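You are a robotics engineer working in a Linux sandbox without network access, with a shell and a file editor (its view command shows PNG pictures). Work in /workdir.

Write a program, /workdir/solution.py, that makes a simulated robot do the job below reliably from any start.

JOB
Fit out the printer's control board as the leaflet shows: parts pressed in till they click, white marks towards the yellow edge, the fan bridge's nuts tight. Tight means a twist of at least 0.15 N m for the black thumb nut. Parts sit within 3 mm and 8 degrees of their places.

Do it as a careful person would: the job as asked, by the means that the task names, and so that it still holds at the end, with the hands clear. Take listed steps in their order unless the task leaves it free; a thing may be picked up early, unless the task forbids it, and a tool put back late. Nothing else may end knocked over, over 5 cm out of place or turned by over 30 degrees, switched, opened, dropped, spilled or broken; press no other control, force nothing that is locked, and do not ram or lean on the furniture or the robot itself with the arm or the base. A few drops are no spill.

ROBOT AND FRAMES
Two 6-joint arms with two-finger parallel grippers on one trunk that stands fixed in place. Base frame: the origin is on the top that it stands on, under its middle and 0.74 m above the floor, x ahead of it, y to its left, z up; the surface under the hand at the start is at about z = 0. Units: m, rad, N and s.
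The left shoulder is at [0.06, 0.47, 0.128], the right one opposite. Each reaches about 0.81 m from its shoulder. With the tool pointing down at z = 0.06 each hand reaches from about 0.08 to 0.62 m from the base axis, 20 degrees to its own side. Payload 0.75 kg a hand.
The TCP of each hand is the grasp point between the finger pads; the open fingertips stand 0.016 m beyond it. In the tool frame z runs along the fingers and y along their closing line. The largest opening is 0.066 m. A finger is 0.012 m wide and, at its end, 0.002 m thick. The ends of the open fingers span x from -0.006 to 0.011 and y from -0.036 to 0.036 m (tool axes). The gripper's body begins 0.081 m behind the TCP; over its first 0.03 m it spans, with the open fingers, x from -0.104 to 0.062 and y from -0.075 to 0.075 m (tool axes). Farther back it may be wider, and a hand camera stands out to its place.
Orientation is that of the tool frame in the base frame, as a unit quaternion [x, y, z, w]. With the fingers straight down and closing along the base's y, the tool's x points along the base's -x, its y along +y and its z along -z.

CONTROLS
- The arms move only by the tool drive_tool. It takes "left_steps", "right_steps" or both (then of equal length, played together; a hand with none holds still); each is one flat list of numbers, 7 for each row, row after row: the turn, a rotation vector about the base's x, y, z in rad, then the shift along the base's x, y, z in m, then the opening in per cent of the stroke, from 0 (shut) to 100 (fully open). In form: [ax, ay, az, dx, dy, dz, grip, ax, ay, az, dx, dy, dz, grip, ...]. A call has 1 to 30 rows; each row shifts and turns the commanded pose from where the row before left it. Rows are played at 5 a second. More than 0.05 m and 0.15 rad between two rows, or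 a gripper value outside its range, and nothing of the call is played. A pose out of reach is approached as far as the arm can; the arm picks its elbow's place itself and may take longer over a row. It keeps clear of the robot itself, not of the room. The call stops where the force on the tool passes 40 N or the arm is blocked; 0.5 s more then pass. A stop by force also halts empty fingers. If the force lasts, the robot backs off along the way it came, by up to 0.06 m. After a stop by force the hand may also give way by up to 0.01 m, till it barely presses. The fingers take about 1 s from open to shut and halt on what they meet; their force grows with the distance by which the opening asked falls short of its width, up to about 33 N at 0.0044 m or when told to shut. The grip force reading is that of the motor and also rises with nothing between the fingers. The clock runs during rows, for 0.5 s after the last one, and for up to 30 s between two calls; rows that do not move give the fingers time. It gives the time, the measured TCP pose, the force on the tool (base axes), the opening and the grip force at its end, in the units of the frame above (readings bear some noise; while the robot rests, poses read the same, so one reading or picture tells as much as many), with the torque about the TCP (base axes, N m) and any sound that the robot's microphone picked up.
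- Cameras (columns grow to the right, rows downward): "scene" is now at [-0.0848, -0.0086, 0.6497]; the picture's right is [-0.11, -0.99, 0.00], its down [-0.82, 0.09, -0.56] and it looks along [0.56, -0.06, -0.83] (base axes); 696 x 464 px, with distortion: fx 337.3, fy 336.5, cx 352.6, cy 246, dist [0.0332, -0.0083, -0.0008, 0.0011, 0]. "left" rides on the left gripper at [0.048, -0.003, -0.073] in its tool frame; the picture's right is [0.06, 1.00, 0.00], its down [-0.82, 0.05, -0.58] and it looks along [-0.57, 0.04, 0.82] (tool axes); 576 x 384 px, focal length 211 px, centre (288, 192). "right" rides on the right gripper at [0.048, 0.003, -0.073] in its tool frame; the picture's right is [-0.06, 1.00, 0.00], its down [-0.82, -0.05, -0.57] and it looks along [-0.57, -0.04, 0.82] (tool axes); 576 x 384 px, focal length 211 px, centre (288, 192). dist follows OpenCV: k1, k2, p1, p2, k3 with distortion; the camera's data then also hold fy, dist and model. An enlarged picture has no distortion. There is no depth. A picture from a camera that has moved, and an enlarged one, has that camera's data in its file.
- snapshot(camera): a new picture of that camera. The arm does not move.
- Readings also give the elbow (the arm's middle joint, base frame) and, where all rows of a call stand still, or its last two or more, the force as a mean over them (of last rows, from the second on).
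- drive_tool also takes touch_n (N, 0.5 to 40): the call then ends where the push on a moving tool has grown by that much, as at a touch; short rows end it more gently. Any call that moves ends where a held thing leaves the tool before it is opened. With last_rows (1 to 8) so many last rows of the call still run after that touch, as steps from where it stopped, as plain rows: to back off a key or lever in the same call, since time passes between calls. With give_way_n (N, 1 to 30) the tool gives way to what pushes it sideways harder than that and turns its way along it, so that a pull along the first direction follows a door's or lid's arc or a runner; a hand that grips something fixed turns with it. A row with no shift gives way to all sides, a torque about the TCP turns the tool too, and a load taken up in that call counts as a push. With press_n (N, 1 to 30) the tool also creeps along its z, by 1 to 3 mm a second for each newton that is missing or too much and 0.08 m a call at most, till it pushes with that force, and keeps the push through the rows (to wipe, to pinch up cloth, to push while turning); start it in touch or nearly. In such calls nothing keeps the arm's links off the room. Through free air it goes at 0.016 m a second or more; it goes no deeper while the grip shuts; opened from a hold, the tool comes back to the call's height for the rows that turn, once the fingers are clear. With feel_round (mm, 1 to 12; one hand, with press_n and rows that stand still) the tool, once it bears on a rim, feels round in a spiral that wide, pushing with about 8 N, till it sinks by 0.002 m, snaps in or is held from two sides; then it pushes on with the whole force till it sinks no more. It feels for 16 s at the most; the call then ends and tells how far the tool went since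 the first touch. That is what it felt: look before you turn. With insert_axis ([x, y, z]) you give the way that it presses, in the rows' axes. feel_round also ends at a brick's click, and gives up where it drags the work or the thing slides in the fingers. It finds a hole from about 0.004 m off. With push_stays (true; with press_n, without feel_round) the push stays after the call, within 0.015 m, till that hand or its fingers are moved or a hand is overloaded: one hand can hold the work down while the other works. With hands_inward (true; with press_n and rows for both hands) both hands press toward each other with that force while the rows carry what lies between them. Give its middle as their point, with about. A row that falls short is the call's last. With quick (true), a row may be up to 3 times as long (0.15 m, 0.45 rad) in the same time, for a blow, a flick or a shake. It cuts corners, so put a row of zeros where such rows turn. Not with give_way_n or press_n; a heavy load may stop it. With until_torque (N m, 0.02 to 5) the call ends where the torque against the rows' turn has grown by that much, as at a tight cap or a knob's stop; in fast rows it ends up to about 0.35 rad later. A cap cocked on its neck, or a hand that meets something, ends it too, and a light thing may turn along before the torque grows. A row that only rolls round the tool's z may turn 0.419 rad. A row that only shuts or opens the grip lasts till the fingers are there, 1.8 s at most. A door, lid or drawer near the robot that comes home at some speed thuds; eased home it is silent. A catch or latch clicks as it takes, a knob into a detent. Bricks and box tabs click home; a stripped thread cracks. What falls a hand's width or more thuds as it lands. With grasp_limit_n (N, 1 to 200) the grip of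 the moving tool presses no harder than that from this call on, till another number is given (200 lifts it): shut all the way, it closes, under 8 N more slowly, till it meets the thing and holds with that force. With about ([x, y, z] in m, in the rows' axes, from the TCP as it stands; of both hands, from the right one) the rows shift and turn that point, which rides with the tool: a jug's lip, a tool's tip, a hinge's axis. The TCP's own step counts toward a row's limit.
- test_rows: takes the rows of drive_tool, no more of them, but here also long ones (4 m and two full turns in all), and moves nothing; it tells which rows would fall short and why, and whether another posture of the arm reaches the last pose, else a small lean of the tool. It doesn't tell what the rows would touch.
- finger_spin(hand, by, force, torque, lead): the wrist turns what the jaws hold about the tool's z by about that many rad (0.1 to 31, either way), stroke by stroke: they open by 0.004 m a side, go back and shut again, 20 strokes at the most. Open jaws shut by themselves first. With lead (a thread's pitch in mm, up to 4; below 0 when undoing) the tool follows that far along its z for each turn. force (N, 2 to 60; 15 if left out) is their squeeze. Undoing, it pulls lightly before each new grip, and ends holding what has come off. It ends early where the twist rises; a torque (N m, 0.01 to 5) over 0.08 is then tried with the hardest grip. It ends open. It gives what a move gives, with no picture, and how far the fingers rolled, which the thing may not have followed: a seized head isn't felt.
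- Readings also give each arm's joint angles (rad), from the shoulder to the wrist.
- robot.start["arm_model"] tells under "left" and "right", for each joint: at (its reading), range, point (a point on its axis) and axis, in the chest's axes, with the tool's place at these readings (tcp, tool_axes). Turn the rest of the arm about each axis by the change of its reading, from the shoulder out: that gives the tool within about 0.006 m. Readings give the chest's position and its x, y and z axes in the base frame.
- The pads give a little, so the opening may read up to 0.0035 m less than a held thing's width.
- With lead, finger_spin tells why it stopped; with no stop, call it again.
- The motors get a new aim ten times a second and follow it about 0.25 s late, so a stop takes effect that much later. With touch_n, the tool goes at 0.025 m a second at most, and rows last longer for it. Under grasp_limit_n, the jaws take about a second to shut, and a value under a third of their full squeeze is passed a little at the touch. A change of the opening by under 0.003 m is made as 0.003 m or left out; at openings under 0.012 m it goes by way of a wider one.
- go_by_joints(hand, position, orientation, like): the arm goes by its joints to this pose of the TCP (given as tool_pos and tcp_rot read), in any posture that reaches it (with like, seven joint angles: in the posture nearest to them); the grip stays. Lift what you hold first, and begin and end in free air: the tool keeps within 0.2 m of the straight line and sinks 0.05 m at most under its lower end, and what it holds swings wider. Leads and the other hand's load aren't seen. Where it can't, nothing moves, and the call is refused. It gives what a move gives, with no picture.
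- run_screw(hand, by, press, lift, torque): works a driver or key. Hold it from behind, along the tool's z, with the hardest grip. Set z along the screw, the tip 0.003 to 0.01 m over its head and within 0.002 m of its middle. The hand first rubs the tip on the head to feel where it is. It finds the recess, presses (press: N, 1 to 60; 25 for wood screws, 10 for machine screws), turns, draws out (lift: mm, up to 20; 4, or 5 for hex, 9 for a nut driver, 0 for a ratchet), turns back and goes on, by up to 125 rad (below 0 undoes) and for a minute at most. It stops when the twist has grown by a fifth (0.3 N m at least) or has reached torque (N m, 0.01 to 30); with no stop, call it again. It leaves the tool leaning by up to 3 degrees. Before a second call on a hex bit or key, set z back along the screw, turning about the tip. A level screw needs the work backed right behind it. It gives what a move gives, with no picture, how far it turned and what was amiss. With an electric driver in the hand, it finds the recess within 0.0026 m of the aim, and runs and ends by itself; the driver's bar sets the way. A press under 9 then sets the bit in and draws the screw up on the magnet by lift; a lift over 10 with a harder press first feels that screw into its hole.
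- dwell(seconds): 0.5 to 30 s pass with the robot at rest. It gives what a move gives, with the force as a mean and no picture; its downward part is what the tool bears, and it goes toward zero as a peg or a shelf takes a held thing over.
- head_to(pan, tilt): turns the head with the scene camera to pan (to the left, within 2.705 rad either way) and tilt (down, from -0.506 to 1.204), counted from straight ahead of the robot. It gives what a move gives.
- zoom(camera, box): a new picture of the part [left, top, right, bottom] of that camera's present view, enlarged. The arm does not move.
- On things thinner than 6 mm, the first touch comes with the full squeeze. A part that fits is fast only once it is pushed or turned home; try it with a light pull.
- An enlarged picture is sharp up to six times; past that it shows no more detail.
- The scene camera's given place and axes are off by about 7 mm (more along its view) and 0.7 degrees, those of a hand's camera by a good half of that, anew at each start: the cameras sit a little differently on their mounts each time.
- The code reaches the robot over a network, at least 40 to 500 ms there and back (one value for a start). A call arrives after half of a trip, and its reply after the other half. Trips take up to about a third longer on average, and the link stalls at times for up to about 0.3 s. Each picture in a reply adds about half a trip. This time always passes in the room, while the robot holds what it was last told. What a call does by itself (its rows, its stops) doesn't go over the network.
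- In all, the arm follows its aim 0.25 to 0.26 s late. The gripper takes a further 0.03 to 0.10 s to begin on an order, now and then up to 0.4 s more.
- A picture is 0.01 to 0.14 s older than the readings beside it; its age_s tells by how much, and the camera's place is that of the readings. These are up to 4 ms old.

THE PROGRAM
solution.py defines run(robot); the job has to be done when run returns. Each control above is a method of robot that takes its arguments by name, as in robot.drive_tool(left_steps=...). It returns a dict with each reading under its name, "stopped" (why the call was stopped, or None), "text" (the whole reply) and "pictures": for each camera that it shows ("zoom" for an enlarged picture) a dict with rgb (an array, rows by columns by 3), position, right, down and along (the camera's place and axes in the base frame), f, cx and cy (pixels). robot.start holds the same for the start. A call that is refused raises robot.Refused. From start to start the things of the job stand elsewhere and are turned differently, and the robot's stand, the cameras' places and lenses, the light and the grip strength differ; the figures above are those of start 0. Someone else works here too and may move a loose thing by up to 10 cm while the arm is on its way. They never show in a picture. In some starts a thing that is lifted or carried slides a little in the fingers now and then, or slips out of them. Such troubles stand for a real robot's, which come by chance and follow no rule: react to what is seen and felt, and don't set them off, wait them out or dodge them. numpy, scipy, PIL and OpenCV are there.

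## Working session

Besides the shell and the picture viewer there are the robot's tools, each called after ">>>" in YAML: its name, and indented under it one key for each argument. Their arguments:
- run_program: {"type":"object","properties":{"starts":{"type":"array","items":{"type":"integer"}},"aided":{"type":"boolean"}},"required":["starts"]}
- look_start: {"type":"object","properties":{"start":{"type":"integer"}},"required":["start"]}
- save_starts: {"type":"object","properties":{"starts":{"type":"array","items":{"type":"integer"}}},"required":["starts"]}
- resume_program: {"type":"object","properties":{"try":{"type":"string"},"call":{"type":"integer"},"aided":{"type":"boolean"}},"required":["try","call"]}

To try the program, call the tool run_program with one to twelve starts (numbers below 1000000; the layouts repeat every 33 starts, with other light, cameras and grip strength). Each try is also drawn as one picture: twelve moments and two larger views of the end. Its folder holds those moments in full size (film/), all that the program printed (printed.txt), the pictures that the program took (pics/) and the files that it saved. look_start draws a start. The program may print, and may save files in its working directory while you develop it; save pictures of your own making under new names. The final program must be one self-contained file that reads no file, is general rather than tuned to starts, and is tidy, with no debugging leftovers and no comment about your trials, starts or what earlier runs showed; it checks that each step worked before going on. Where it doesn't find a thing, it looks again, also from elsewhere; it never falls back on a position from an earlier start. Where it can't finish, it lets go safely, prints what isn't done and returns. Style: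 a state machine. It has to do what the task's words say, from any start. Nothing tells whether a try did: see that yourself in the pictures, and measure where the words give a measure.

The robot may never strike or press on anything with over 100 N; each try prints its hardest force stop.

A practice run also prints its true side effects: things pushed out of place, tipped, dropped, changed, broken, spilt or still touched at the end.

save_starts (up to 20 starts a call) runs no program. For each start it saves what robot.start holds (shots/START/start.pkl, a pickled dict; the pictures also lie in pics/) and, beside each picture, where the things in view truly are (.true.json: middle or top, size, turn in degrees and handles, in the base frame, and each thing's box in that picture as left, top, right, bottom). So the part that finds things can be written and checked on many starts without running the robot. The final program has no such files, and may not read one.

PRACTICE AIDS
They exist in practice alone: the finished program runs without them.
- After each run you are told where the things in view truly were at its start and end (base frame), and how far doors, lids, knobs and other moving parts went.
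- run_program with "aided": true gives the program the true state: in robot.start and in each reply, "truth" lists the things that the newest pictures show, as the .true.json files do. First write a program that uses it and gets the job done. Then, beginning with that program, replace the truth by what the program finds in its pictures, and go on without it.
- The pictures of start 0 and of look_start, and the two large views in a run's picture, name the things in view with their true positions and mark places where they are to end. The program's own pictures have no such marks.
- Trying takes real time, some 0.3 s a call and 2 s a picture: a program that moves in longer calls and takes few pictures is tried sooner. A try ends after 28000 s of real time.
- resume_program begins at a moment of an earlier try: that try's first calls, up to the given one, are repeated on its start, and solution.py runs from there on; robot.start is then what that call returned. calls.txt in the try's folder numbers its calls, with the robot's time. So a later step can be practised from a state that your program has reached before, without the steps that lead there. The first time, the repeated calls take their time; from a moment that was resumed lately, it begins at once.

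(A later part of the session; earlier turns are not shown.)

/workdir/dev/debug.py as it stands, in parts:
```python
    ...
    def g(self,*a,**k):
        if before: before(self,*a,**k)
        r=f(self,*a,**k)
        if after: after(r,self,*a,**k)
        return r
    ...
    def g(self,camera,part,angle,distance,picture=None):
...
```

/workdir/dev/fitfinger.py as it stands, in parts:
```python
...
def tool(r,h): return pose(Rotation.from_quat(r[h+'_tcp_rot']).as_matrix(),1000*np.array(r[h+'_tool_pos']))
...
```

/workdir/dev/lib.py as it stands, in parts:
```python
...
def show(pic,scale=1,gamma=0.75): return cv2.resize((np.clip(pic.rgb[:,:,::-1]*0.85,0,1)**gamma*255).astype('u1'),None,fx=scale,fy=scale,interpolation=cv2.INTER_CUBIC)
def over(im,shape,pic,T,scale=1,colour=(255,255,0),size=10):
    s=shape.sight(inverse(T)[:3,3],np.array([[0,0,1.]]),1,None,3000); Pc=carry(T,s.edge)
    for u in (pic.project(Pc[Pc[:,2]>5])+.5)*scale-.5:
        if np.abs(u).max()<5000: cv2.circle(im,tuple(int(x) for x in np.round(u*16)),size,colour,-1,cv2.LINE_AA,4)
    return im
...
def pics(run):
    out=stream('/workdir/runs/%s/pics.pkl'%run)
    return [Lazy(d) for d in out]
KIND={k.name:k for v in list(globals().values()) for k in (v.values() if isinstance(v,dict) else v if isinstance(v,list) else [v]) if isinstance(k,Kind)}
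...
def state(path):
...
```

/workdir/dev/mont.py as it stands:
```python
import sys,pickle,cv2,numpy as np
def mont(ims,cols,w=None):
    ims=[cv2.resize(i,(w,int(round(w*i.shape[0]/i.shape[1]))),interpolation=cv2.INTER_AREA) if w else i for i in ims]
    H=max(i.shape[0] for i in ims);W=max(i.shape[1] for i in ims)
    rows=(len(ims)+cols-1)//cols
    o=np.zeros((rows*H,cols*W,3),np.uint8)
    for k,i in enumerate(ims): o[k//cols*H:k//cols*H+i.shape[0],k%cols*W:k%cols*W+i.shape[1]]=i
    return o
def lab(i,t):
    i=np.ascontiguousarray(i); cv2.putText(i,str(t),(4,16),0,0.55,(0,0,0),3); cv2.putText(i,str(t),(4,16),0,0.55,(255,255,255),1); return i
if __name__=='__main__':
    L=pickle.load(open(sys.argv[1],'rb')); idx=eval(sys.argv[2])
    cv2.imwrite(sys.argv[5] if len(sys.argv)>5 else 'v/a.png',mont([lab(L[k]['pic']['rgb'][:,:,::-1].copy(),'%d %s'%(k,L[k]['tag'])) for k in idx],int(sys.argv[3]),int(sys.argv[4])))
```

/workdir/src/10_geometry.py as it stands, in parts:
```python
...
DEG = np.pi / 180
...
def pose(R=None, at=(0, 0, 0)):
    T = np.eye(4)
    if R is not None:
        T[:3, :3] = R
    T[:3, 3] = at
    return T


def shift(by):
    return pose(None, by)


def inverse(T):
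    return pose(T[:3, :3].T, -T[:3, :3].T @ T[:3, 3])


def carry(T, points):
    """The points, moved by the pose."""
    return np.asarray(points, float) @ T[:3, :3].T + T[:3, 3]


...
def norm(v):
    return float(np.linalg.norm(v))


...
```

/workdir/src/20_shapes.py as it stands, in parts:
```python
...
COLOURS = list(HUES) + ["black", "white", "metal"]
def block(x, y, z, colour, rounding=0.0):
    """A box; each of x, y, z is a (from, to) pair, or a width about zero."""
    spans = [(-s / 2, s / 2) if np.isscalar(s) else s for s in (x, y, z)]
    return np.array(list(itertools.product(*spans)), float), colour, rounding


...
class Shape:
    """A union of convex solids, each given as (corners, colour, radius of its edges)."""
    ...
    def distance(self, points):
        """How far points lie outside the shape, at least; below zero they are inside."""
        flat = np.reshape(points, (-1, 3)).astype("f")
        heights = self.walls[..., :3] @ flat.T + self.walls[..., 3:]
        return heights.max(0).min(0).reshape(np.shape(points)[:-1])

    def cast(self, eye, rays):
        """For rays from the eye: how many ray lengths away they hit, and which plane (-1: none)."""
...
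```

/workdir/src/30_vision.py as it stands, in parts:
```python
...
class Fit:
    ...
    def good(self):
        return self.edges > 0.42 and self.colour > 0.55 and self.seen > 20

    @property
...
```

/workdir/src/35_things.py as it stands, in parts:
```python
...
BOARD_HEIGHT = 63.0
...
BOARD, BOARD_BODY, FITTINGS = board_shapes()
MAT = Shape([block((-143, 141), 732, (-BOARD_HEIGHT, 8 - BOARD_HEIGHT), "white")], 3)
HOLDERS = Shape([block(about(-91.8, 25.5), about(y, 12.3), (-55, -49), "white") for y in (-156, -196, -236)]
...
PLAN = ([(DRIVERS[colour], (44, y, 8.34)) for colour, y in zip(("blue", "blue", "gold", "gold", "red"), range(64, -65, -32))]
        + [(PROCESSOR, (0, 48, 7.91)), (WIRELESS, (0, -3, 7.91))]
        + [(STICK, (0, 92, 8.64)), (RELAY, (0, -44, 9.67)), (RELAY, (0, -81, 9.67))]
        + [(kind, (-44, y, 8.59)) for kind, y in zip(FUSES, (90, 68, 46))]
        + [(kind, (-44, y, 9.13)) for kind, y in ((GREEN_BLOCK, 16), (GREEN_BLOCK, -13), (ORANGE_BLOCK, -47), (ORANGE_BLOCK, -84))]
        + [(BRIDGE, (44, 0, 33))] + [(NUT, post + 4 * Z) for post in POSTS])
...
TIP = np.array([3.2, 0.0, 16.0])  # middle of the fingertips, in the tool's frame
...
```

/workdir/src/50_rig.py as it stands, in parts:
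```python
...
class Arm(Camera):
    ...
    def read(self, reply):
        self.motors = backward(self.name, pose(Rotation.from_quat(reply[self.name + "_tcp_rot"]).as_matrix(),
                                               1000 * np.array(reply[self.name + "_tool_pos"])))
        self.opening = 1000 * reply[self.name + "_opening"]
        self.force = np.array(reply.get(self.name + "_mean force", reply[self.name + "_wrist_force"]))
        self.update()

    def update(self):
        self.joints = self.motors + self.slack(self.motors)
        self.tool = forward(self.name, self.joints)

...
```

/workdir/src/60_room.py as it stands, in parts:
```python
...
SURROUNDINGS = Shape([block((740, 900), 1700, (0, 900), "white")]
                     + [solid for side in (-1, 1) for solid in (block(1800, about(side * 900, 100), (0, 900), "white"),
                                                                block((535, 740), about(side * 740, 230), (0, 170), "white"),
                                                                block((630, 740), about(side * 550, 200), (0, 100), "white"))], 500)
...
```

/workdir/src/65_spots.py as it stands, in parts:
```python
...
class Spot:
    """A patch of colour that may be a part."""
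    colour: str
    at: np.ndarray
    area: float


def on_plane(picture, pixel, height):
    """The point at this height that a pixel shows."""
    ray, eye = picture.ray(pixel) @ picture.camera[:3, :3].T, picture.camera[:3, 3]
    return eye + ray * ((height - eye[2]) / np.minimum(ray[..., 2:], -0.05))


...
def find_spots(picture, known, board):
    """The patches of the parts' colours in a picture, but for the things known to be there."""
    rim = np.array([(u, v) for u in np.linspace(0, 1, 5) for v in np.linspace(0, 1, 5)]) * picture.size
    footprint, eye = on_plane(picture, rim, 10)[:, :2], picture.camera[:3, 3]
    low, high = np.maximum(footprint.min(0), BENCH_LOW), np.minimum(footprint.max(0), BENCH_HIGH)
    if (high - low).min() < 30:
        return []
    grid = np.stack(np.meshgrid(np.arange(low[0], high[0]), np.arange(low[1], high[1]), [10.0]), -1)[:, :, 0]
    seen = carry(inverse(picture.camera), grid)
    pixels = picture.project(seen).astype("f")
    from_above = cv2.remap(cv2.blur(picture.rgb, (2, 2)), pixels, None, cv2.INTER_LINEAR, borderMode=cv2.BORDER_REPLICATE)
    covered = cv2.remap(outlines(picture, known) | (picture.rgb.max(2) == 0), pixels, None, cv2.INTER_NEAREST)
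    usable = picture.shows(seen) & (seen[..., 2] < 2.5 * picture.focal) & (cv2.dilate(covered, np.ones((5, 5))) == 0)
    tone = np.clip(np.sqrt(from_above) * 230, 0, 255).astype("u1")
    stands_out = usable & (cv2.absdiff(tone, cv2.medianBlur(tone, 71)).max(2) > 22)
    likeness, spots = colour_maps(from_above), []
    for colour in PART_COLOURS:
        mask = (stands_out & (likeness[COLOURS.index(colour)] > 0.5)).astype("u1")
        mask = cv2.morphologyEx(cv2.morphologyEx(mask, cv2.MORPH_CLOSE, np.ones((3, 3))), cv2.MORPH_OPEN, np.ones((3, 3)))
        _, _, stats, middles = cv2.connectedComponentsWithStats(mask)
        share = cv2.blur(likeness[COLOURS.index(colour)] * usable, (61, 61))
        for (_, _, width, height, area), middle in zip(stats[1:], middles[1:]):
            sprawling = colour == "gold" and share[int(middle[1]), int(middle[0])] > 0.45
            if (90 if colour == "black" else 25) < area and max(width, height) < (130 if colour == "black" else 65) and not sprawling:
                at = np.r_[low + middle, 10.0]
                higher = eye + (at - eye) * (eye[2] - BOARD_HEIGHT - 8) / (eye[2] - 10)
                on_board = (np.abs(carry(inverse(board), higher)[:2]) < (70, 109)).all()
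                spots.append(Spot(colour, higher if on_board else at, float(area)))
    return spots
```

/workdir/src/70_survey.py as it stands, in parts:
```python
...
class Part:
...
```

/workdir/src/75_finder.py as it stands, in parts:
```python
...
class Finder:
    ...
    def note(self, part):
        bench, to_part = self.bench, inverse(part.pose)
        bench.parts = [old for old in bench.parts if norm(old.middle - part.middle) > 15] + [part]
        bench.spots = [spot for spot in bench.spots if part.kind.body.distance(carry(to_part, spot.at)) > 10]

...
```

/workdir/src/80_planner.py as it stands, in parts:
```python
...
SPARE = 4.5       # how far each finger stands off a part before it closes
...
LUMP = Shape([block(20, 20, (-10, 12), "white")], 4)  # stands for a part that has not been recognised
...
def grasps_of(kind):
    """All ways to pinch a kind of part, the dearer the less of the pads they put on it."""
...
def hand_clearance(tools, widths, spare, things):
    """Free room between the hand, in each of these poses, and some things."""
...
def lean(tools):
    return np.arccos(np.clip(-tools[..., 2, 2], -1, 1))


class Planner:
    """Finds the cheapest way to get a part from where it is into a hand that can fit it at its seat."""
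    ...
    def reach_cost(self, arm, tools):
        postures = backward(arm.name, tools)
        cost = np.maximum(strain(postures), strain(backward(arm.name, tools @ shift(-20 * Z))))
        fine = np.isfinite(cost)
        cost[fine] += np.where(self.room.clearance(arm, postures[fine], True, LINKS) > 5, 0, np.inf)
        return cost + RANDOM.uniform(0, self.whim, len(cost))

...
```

View /workdir/v/a.png

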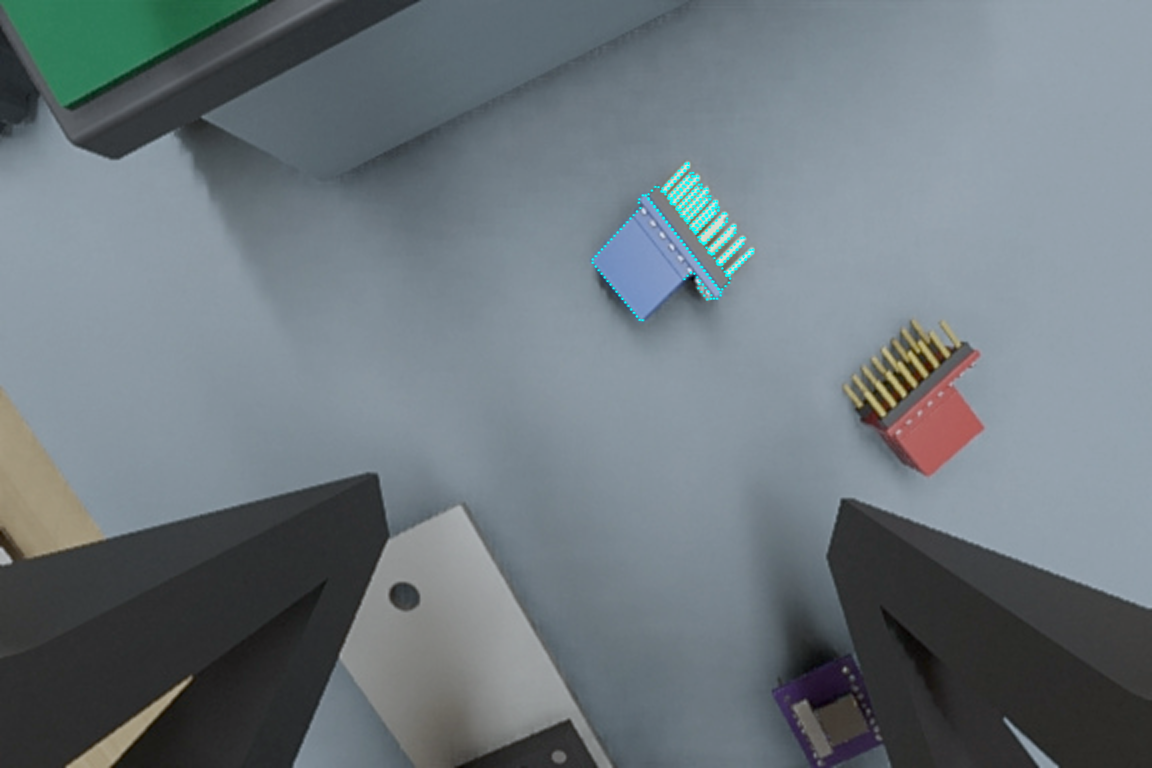

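```bash
cd /workdir && cat > /tmp/t1.py <<'EOF'
exec(open('/workdir/dev/lib.py').read())
job=state('026_start4/state_18.pkl'); b=job.bench
d=[d for d in pics('026_start4') if d['n']==58 and d['kind']=='blue driver'][0]
part=Part(KIND['blue driver'],d['camera']@d['T']); job.finder.note(part)
pl=Planner(b,*PLAN[0]); g=grasps_of(part.kind); g=g[lean(part.pose@g.tool)<50*DEG]; print(len(g))
tools=part.pose@g.tool
rc=[pl.reach_cost(a,tools) for a in b.rig.arms]
th={'board':(BOARD_BODY,b.board),'mat':(MAT,b.board)}
th.update({'%s%d'%(s.colour,k):(LUMP,shift(s.at)) for k,s in enumerate(b.spots) if s.area>120 and norm(s.at-part.middle)<100})
fr={k:hand_clearance(tools,g.width,SPARE,[v]) for k,v in th.items()}
print(list(fr))
seen=set()
for k in np.argsort(g.cost):
    key=tuple(np.round(g.tool[k,:3,1:3].ravel(),2))+(g.width[k],)
    if key in seen: continue
    seen.add(key); print(g.tool[k,:3,2],g.tool[k,:3,1],carry(g.tool[k],TIP),g.width[k],'%.2f'%g.cost[k],'reach %.1f %.1f'%(rc[0][k],rc[1][k]),np.array([v[k] for v in fr.values()]))
EOF
python3 /tmp/t1.py
```

```text
176
['board', 'mat', 'black26', 'green36', 'red41']
[0. 1. 0.] [-1.  0.  0.] [ 2.8   2.05 15.15] 13.9 0.38 reach 0.0 inf [-11.4    4.7   -7.07  16.03  20.  ]
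[0. 1. 0.] [1. 0. 0.] [ 2.8   2.05 15.15] 13.9 0.38 reach 0.0 inf [-11.4    4.7   -7.69  20.    20.  ]
[ 0.    0.97 -0.26] [1. 0. 0.] [ 2.8   0.95 11.69] 13.9 0.38 reach 0.0 inf [-10.37   5.11  -5.69  20.    20.  ]
[ 0.    0.97 -0.26] [-1.  0.  0.] [ 2.8   0.95 11.69] 13.9 0.38 reach 0.0 inf [-9.99  5.11 -3.21 20.   20.  ]
[ 0.    0.87 -0.5 ] [-1.  0.  0.] [ 2.8   0.38 11.73] 13.9 0.43 reach 0.0 inf [ 0.75  4.56  1.12 20.   20.  ]
[ 0.    0.87 -0.5 ] [1. 0. 0.] [ 2.8   0.38 11.73] 13.9 0.43 reach 0.0 inf [ 0.03  4.56 -1.25 20.   20.  ]
[0.   0.97 0.26] [-1.  0.  0.] [ 2.8   0.13 15.3 ] 13.9 0.55 reach 0.0 inf [-9.37  6.93 -7.69  1.1  20.  ]
[0.   0.97 0.26] [1. 0. 0.] [ 2.8  -2.29 14.65] 13.9 0.93 reach 0.0 inf [-5.9   9.41 -7.69 20.   20.  ]
[0.   0.87 0.5 ] [-1.  0.  0.] [ 2.8  -2.82 17.71] 13.9 0.98 reach 0.0 0.8 [-4.81  8.16 -6.97 -7.64 20.  ]
[0.   0.71 0.71] [-1.  0.  0.] [0.   1.26 3.56] 21.4 1.06 reach inf inf [-14.33   5.32  14.49 -14.49  17.99]
[0.   0.71 0.71] [1. 0. 0.] [0.   1.26 3.56] 21.4 1.06 reach inf inf [-14.33   5.32  18.97 -14.49  19.65]
[ 0.    0.87 -0.5 ] [-1.  0.  0.] [0.   0.81 1.83] 21.4 1.19 reach 0.0 inf [-5.84  5.77 -2.13 20.   20.  ]
[ 0.    0.87 -0.5 ] [1. 0. 0.] [0.   0.81 1.83] 21.4 1.19 reach 0.0 inf [-8.44  5.77 -3.33 20.   20.  ]
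[0.   0.87 0.5 ] [1. 0. 0.] [0.   0.81 2.77] 21.4 1.19 reach 0.0 0.2 [-11.97   7.05   6.26  -8.3   20.  ]
[0.   0.87 0.5 ] [-1.  0.  0.] [0.   0.81 2.77] 21.4 1.19 reach 0.0 0.4 [-9.3   7.05  3.5  -5.08 20.  ]
[0. 1. 0.] [-1.  0.  0.] [0.  4.3 2.3] 21.4 1.20 reach 0.0 inf [-9.92  4.6  -8.56 14.96 20.  ]
[0. 1. 0.] [1. 0. 0.] [0.  4.3 2.3] 21.4 1.20 reach 0.0 inf [-9.92  4.6  -8.56 20.   20.  ]
[0.   0.97 0.26] [-1.  0.  0.] [0.   0.58 2.45] 21.4 1.24 reach 0.0 inf [-4.29  8.6  -8.19  3.16 20.  ]
[ 0.    0.97 -0.26] [1. 0. 0.] [0.   0.58 2.15] 21.4 1.24 reach 0.0 inf [-9.92  7.05 -8.56 20.   20.  ]
[ 0.    0.97 -0.26] [-1.  0.  0.] [0.   0.58 2.15] 21.4 1.24 reach 0.0 inf [-9.92  7.05 -5.95 20.   20.  ]
[0.   0.97 0.26] [1. 0. 0.] [0.   0.58 2.45] 21.4 1.24 reach 0.0 inf [-5.77  8.6  -1.27 10.58 20.  ]
[0.   0.87 0.5 ] [1. 0. 0.] [ 2.8  -4.98 16.46] 13.9 1.73 reach 0.0 0.6 [-6.49 10.5  -0.32  5.28 20.  ]
```

```bash
cd /workdir && grep -h -E "examine|locate" runs/026_start*/log.txt | cut -c1-150 | head -70; cat runs/026_start1/log.txt | grep -v reply | tail -32 | cut -c1-200
```

```text
[  77 #50] STATE locate_bridge gold driver cpu 6
[  83 #52]  examine Spot(colour='gold', at=array([343.42, 177.53,  10.  ]), area=313.0)
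[  86 #54]  examine Spot(colour='gold', at=array([ 338.14, -181.39,   10.  ]), area=260.0)
[  94 #57]   locate gold driver e 0.36 c 0.81 seen 136 score 203 [ 345.6  -171.43   -3.7 ] tilt 22
[  94 #57]   locate yellow fuse e 0.75 c 0.94 seen 97 score 348 [ 339.47 -181.73   15.31] tilt 92
[  94 #57]  examine Spot(colour='gold', at=array([328.73, 125.75,  10.  ]), area=165.0)
[ 102 #60]   locate gold driver e 0.63 c 0.58 seen 326 score 302 [318.08 122.85  12.39] tilt 81
[ 102 #60]   locate yellow fuse e 0.41 c 0.86 seen 114 score 26 [320.28 121.12  10.96] tilt 98
[ 123 #77]  examine Spot(colour='gold', at=array([328.73, 125.75,  10.  ]), area=165.0)
[ 130 #79]   locate gold driver e 0.55 c 0.14 seen 323 score 59 [312.91 123.4   15.84] tilt 115
[ 130 #79]   locate yellow fuse e 0.44 c 0.46 seen 40 score -2 [316.78 129.53   9.72] tilt 67
[ 136 #83]  examine Spot(colour='gold', at=array([465.  , -64.39,  10.  ]), area=38.0)
[ 146 #86]   locate gold driver e 0.14 c 0.43 seen 176 score -173 [464.87 -50.87  19.08] tilt 166
[ 146 #86]   locate yellow fuse e 0.19 c 0.52 seen 38 score -29 [466.22 -43.82   8.18] tilt 91
[ 146 #86]  examine Spot(colour='gold', at=array([ 332.63, -404.01,   10.  ]), area=135.0)
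[ 154 #90]  examine Spot(colour='gold', at=array([ 84.25, 311.74,  10.  ]), area=33.0)
[ 165 #95]  examine Spot(colour='gold', at=array([ 149.91, -236.9 ,   10.  ]), area=63.0)
[ 189 #106]  examine Spot(colour='gold', at=array([467.36, -33.34,  10.  ]), area=36.0)
[ 192 #108]   locate gold driver e 0.17 c 0.42 seen 196 score -162 [466.07 -53.3   14.52] tilt 170
[ 192 #108]   locate yellow fuse e 0.15 c 0.51 seen 32 score -26 [463.73 -56.37  10.46] tilt 97
[ 192 #108]  examine Spot(colour='gold', at=array([ 349.67, -621.  ,   10.  ]), area=31.0)
[ 200 #111]   locate gold driver e 0.16 c 0.96 seen 157 score -8 [ 347.48 -628.2     6.99] tilt 39
[ 200 #111]   locate yellow fuse e 0.20 c 1.00 seen 49 score 57 [ 342.97 -627.77    8.67] tilt 16
[ 205 #113]  examine Spot(colour='gold', at=array([270.89,  50.69,  71.  ]), area=37.0)
[ 214 #116]   locate gold driver e 0.28 c 0.46 seen 173 score -44 [271.29  41.15  61.07] tilt 123
[ 214 #116]   locate yellow fuse e 0.74 c 0.96 seen 56 score 199 [268.4   49.95  65.28] tilt 25
[ 219 #118]  examine Spot(colour='gold', at=array([312.52, 120.11,  10.  ]), area=222.0)
[ 223 #120]   locate gold driver e 0.75 c 0.70 seen 369 score 658 [315.5  126.09  17.13] tilt 96
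[ 223 #120]   locate yellow fuse e 0.36 c 0.96 seen 102 score 134 [318.83 118.84   7.37] tilt 63
[  78 #50] STATE locate_bridge relay cpu 6
[  85 #52]  examine Spot(colour='black', at=array([277.15, -87.59,  10.  ]), area=799.0)
[  93 #55]   locate relay e 0.62 c 0.62 seen 21 score 17 [288.53 -98.39  15.34] tilt 122
[  93 #55]   locate thumb nut e 0.00 c 0.00 seen 0 score 0 [286.73 -93.76  18.2 ] tilt 125
[  81 #50] STATE locate_bridge stick cpu 6
[  88 #52]  examine Spot(colour='teal', at=array([ 252.77, -314.18,   10.  ]), area=406.0)
[  94 #55]   locate stick e 0.60 c 0.53 seen 63 score 48 [ 239.57 -294.11   23.07] tilt 155
[  98 #64]  examine Spot(colour='teal', at=array([610.22, 742.22,  10.  ]), area=573.0)
[ 105 #66]  examine Spot(colour='teal', at=array([605.87, 653.78,  10.  ]), area=265.0)
[ 110 #67]  examine Spot(colour='teal', at=array([656.83, 753.35,  10.  ]), area=422.0)
[ 110 #67]  examine Spot(colour='teal', at=array([550.58, 699.62,  10.  ]), area=233.0)
[ 112 #69]   locate stick e 0.55 c 1.00 seen 125 score 288 [573.49 710.24   9.93] tilt 104
[  90 #50] STATE locate_bridge blue driver cpu 6
[  98 #52]  examine Spot(colour='blue', at=array([ 221.73, -341.16,   10.  ]), area=274.0)
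[ 106 #55]   locate blue driver e 0.39 c 0.82 seen 136 score 185 [ 223.34 -336.55   -2.03] tilt 32
[ 106 #55]   locate processor e 0.42 c 0.64 seen 194 score 135 [ 219.09 -337.17    7.88] tilt 103
[ 106 #55]   locate blue fuse e 0.84 c 0.98 seen 106 score 389 [ 218.05 -338.35   14.45] tilt 92
[ 106 #55]  examine Spot(colour='blue', at=array([352.23,  96.78,  10.  ]), area=200.0)
[ 114 #58]   locate blue driver e 0.72 c 0.64 seen 368 score 536 [338.14  96.86  14.57] tilt 100
[ 114 #58]   locate processor e 0.40 c 0.57 seen 146 score -5 [344.22  94.62  13.74] tilt 90
[ 114 #58]   locate blue fuse e 0.48 c 0.98 seen 102 score 113 [341.8  94.1   4.3] tilt 98
[ 192 #108]  examine Spot(colour='gold', at=array([ 349.67, -621.  ,   10.  ]), area=31.0)
[ 200 #111]   locate gold driver e 0.16 c 0.96 seen 157 score -8 [ 347.48 -628.2     6.99] tilt 39
[ 200 #111]   locate yellow fuse e 0.20 c 1.00 seen 49 score 57 [ 342.97 -627.77    8.67] tilt 16
[ 205 #113]  look around [ 130. -120.   10.]
[ 205 #113]  examine Spot(colour='gold', at=array([270.89,  50.69,  71.  ]), area=37.0)
[ 214 #116]   locate gold driver e 0.28 c 0.46 seen 173 score -44 [271.29  41.15  61.07] tilt 123
[ 214 #116]   locate yellow fuse e 0.74 c 0.96 seen 56 score 199 [268.4   49.95  65.28] tilt 25
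[ 219 #118]  look around [560. 330.  10.]
[ 219 #118]  examine Spot(colour='gold', at=array([312.52, 120.11,  10.  ]), area=222.0)
[ 223 #120]   locate gold driver e 0.75 c 0.70 seen 369 score 658 [315.5  126.09  17.13] tilt 96
[ 223 #120]   locate yellow fuse e 0.36 c 0.96 seen 102 score 134 [318.83 118.84   7.37] tilt 63
[ 223 #120] STATE pick gold driver cpu 24
[ 223 #120]  first grasp left z [0. 1. 0.] y [1. 0. 0.] tip [0.  4.3 2.3] w 21.4 c 1.23 lean 6
[ 229 #123]   watch left gold driver OK e 0.87 c 0.87 seen 335 sure 307  moved [ 1.   -0.08  0.24] [0.12 0.18 0.06]
[ 230 #124]   settled True [ 0.27  0.01  0.15 -0.64 -0.13  0.2 ]
[ 235 #128]   settled True [-0.31 -0.02  0.04  0.86  0.18  0.07]
[ 236 #129]   grip left 0.0 -> 20.4
[ 238 #130] STATE inspect gold driver cpu 24
[ 238 #131]   watch left gold driver OK e 0.89 c 0.89 seen 319 sure 307  moved [-0.05  0.55  1.03] [ 0.09 -0.79  0.73]
[ 238 #131]  next grasp z [ 0.  0. -1.] y [ 0. -1.  0.] tip [-0.4  0.   8.4] w 12.9 c 0.10 | held z [0.02 1.   0.  ] y [ 1.   -0.02  0.01] tip [0.03 5.17 2.44] w 21.6 c 0.00
[ 238 #131] STATE hand_over gold driver cpu 24
[ 238 #131]  meeting [153.96  99.12 111.6 ] [-0.86  0.09  2.34 -1.53  1.04 -1.13]
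[ 254 #136]   watch right gold driver OK e 0.81 c 0.93 seen 108 sure 307  moved [ 0.16  0.23 -0.52] [-0.25  0.42 -1.26]
[ 254 #136]   settled True [ 0.31  0.1  -0.38  0.06 -0.87 -0.27]
[ 259 #140]   settled False [-0.33  0.13  0.08 -0.28  1.83 -0.29]
[ 260 #141]   grip right 0.0 -> 11.8
[ 261 #142]   grip left 30.5 -> 30.2
[ 263 #143] STATE inspect gold driver cpu 25
[ 263 #144]   watch right gold driver OK e 0.73 c 0.94 seen 137 sure 307  moved [0.29 0.9  0.32] [-0.33  0.17 -0.93]
[ 263 #144]  next grasp None | held z [ 0.01 -0.   -1.  ] y [-0.01 -1.    0.  ] tip [-0.98 -0.06 10.  ] w 13.0 c 0.00
[ 263 #144] STATE insert gold driver cpu 25
[ 278 #149]   watch right gold driver OK e 0.69 c 0.88 seen 137 sure 307  moved [-0.24 -0.31 -0.16] [-0.03 -0.06 -0.08]
```

```bash
cd /workdir && python3 - <<'EOF'
import re
def sub(path, old, new, count=1):
    s=open(path).read(); assert old in s, (path, old[:60]); open(path,'w').write(s.replace(old,new,count))
open('/workdir/dev/ed.py','w').write('''def sub(path, old, new):
    path='/workdir/'+path; s=open(path).read(); assert s.count(old)==1, (path, s.count(old), old[:70]); open(path,'w').write(s.replace(old,new))
def between(path, start, end, new):
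    path='/workdir/'+path; s=open(path).read(); assert s.count(start)==1, (path, s.count(start), start[:70]); a=s.index(start); b=s.index(end,a+1) if end else len(s); open(path,'w').write(s[:a]+new+s[b:])
''')
EOF
cat > /tmp/e.py <<'EOF'
exec(open('/workdir/dev/ed.py').read())
sub('src/30_vision.py','''        return self.edges > 0.42 and self.colour > 0.55 and self.seen > 20
''','''        return self.edges > 0.42 and self.edges + self.colour > 1.0 and self.seen > 20
''')
# spots
sub('src/65_spots.py','''        _, _, stats, middles = cv2.connectedComponentsWithStats(mask)
        share = cv2.blur(likeness[COLOURS.index(colour)] * usable, (61, 61))
        for (_, _, width, height, area), middle in zip(stats[1:], middles[1:]):
            sprawling = colour == "gold" and share[int(middle[1]), int(middle[0])] > 0.45
            if (90 if colour == "black" else 25) < area and max(width, height) < (130 if colour == "black" else 65) and not sprawling:
                at = np.r_[low + middle, 10.0]
                higher = eye + (at - eye) * (eye[2] - BOARD_HEIGHT - 8) / (eye[2] - 10)
                on_board = (np.abs(carry(inverse(board), higher)[:2]) < (70, 109)).all()
                spots.append(Spot(colour, higher if on_board else at, float(area)))
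    return spots''','''        if colour == "black":
            mask = cv2.morphologyEx(mask, cv2.MORPH_OPEN, cv2.getStructuringElement(cv2.MORPH_ELLIPSE, (7, 7)))
        _, _, stats, middles = cv2.connectedComponentsWithStats(mask)
        share = cv2.blur(likeness[COLOURS.index(colour)] * usable, (61, 61))
        for (_, _, width, height, area), middle in zip(stats[1:], middles[1:]):
            sprawling = colour == "gold" and share[int(middle[1]), int(middle[0])] > 0.45
            if (90 if colour == "black" else 25) < area and max(width, height) < (130 if colour == "black" else 65) and not sprawling:
                at = np.r_[low + middle, 10.0]
                higher = eye + (at - eye) * (eye[2] - BOARD_HEIGHT - 8) / (eye[2] - 10)
                start, end = carry(inverse(board), [eye, at])
                if over_board(board, higher):
                    spots.append(Spot(colour, higher, float(area)))
                elif SURROUNDINGS.distance(at) > 0 and SUPPLY.cast(start, (end - start)[None])[0][0] > 1:
                    spots.append(Spot(colour, at, float(area)))
    return spots''')
sub('src/65_spots.py','''    area: float


''','''    area: float


def over_board(board, point):
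    return bool((np.abs(carry(inverse(board), point)[:2]) < (70, 109)).all())


''')
sub('src/35_things.py','''MAT = Shape(''','''SUPPLY = Shape([block((-57, 61), 198, (-BOARD_HEIGHT, -5), "metal")], 50)
MAT = Shape(''')
EOF
python3 /tmp/e.py
cat > /tmp/t1.py <<'EOF'
exec(open('/workdir/dev/lib.py').read())
ims=[]
for run,n in (('026_start4',58),('026_start2',55),('026_start1',120),('026_start1',149)):
    job=state(run+'/state_18.pkl'); b=job.bench
    d=[d for d in pics(run) if d['n']==n][0]
    im=show(d['P'])
    over(im,SUPPLY,d['P'],inverse(d['camera'])@b.board,size=14); over(im,Shape(SUPPLY.solids,1),d['P'],inverse(d['camera'])@b.board); ims.append(im)
cv2.imwrite('v/a.png',mont(ims,2,576))
EOF
python3 /tmp/t1.py
```

```text
(no output)
```

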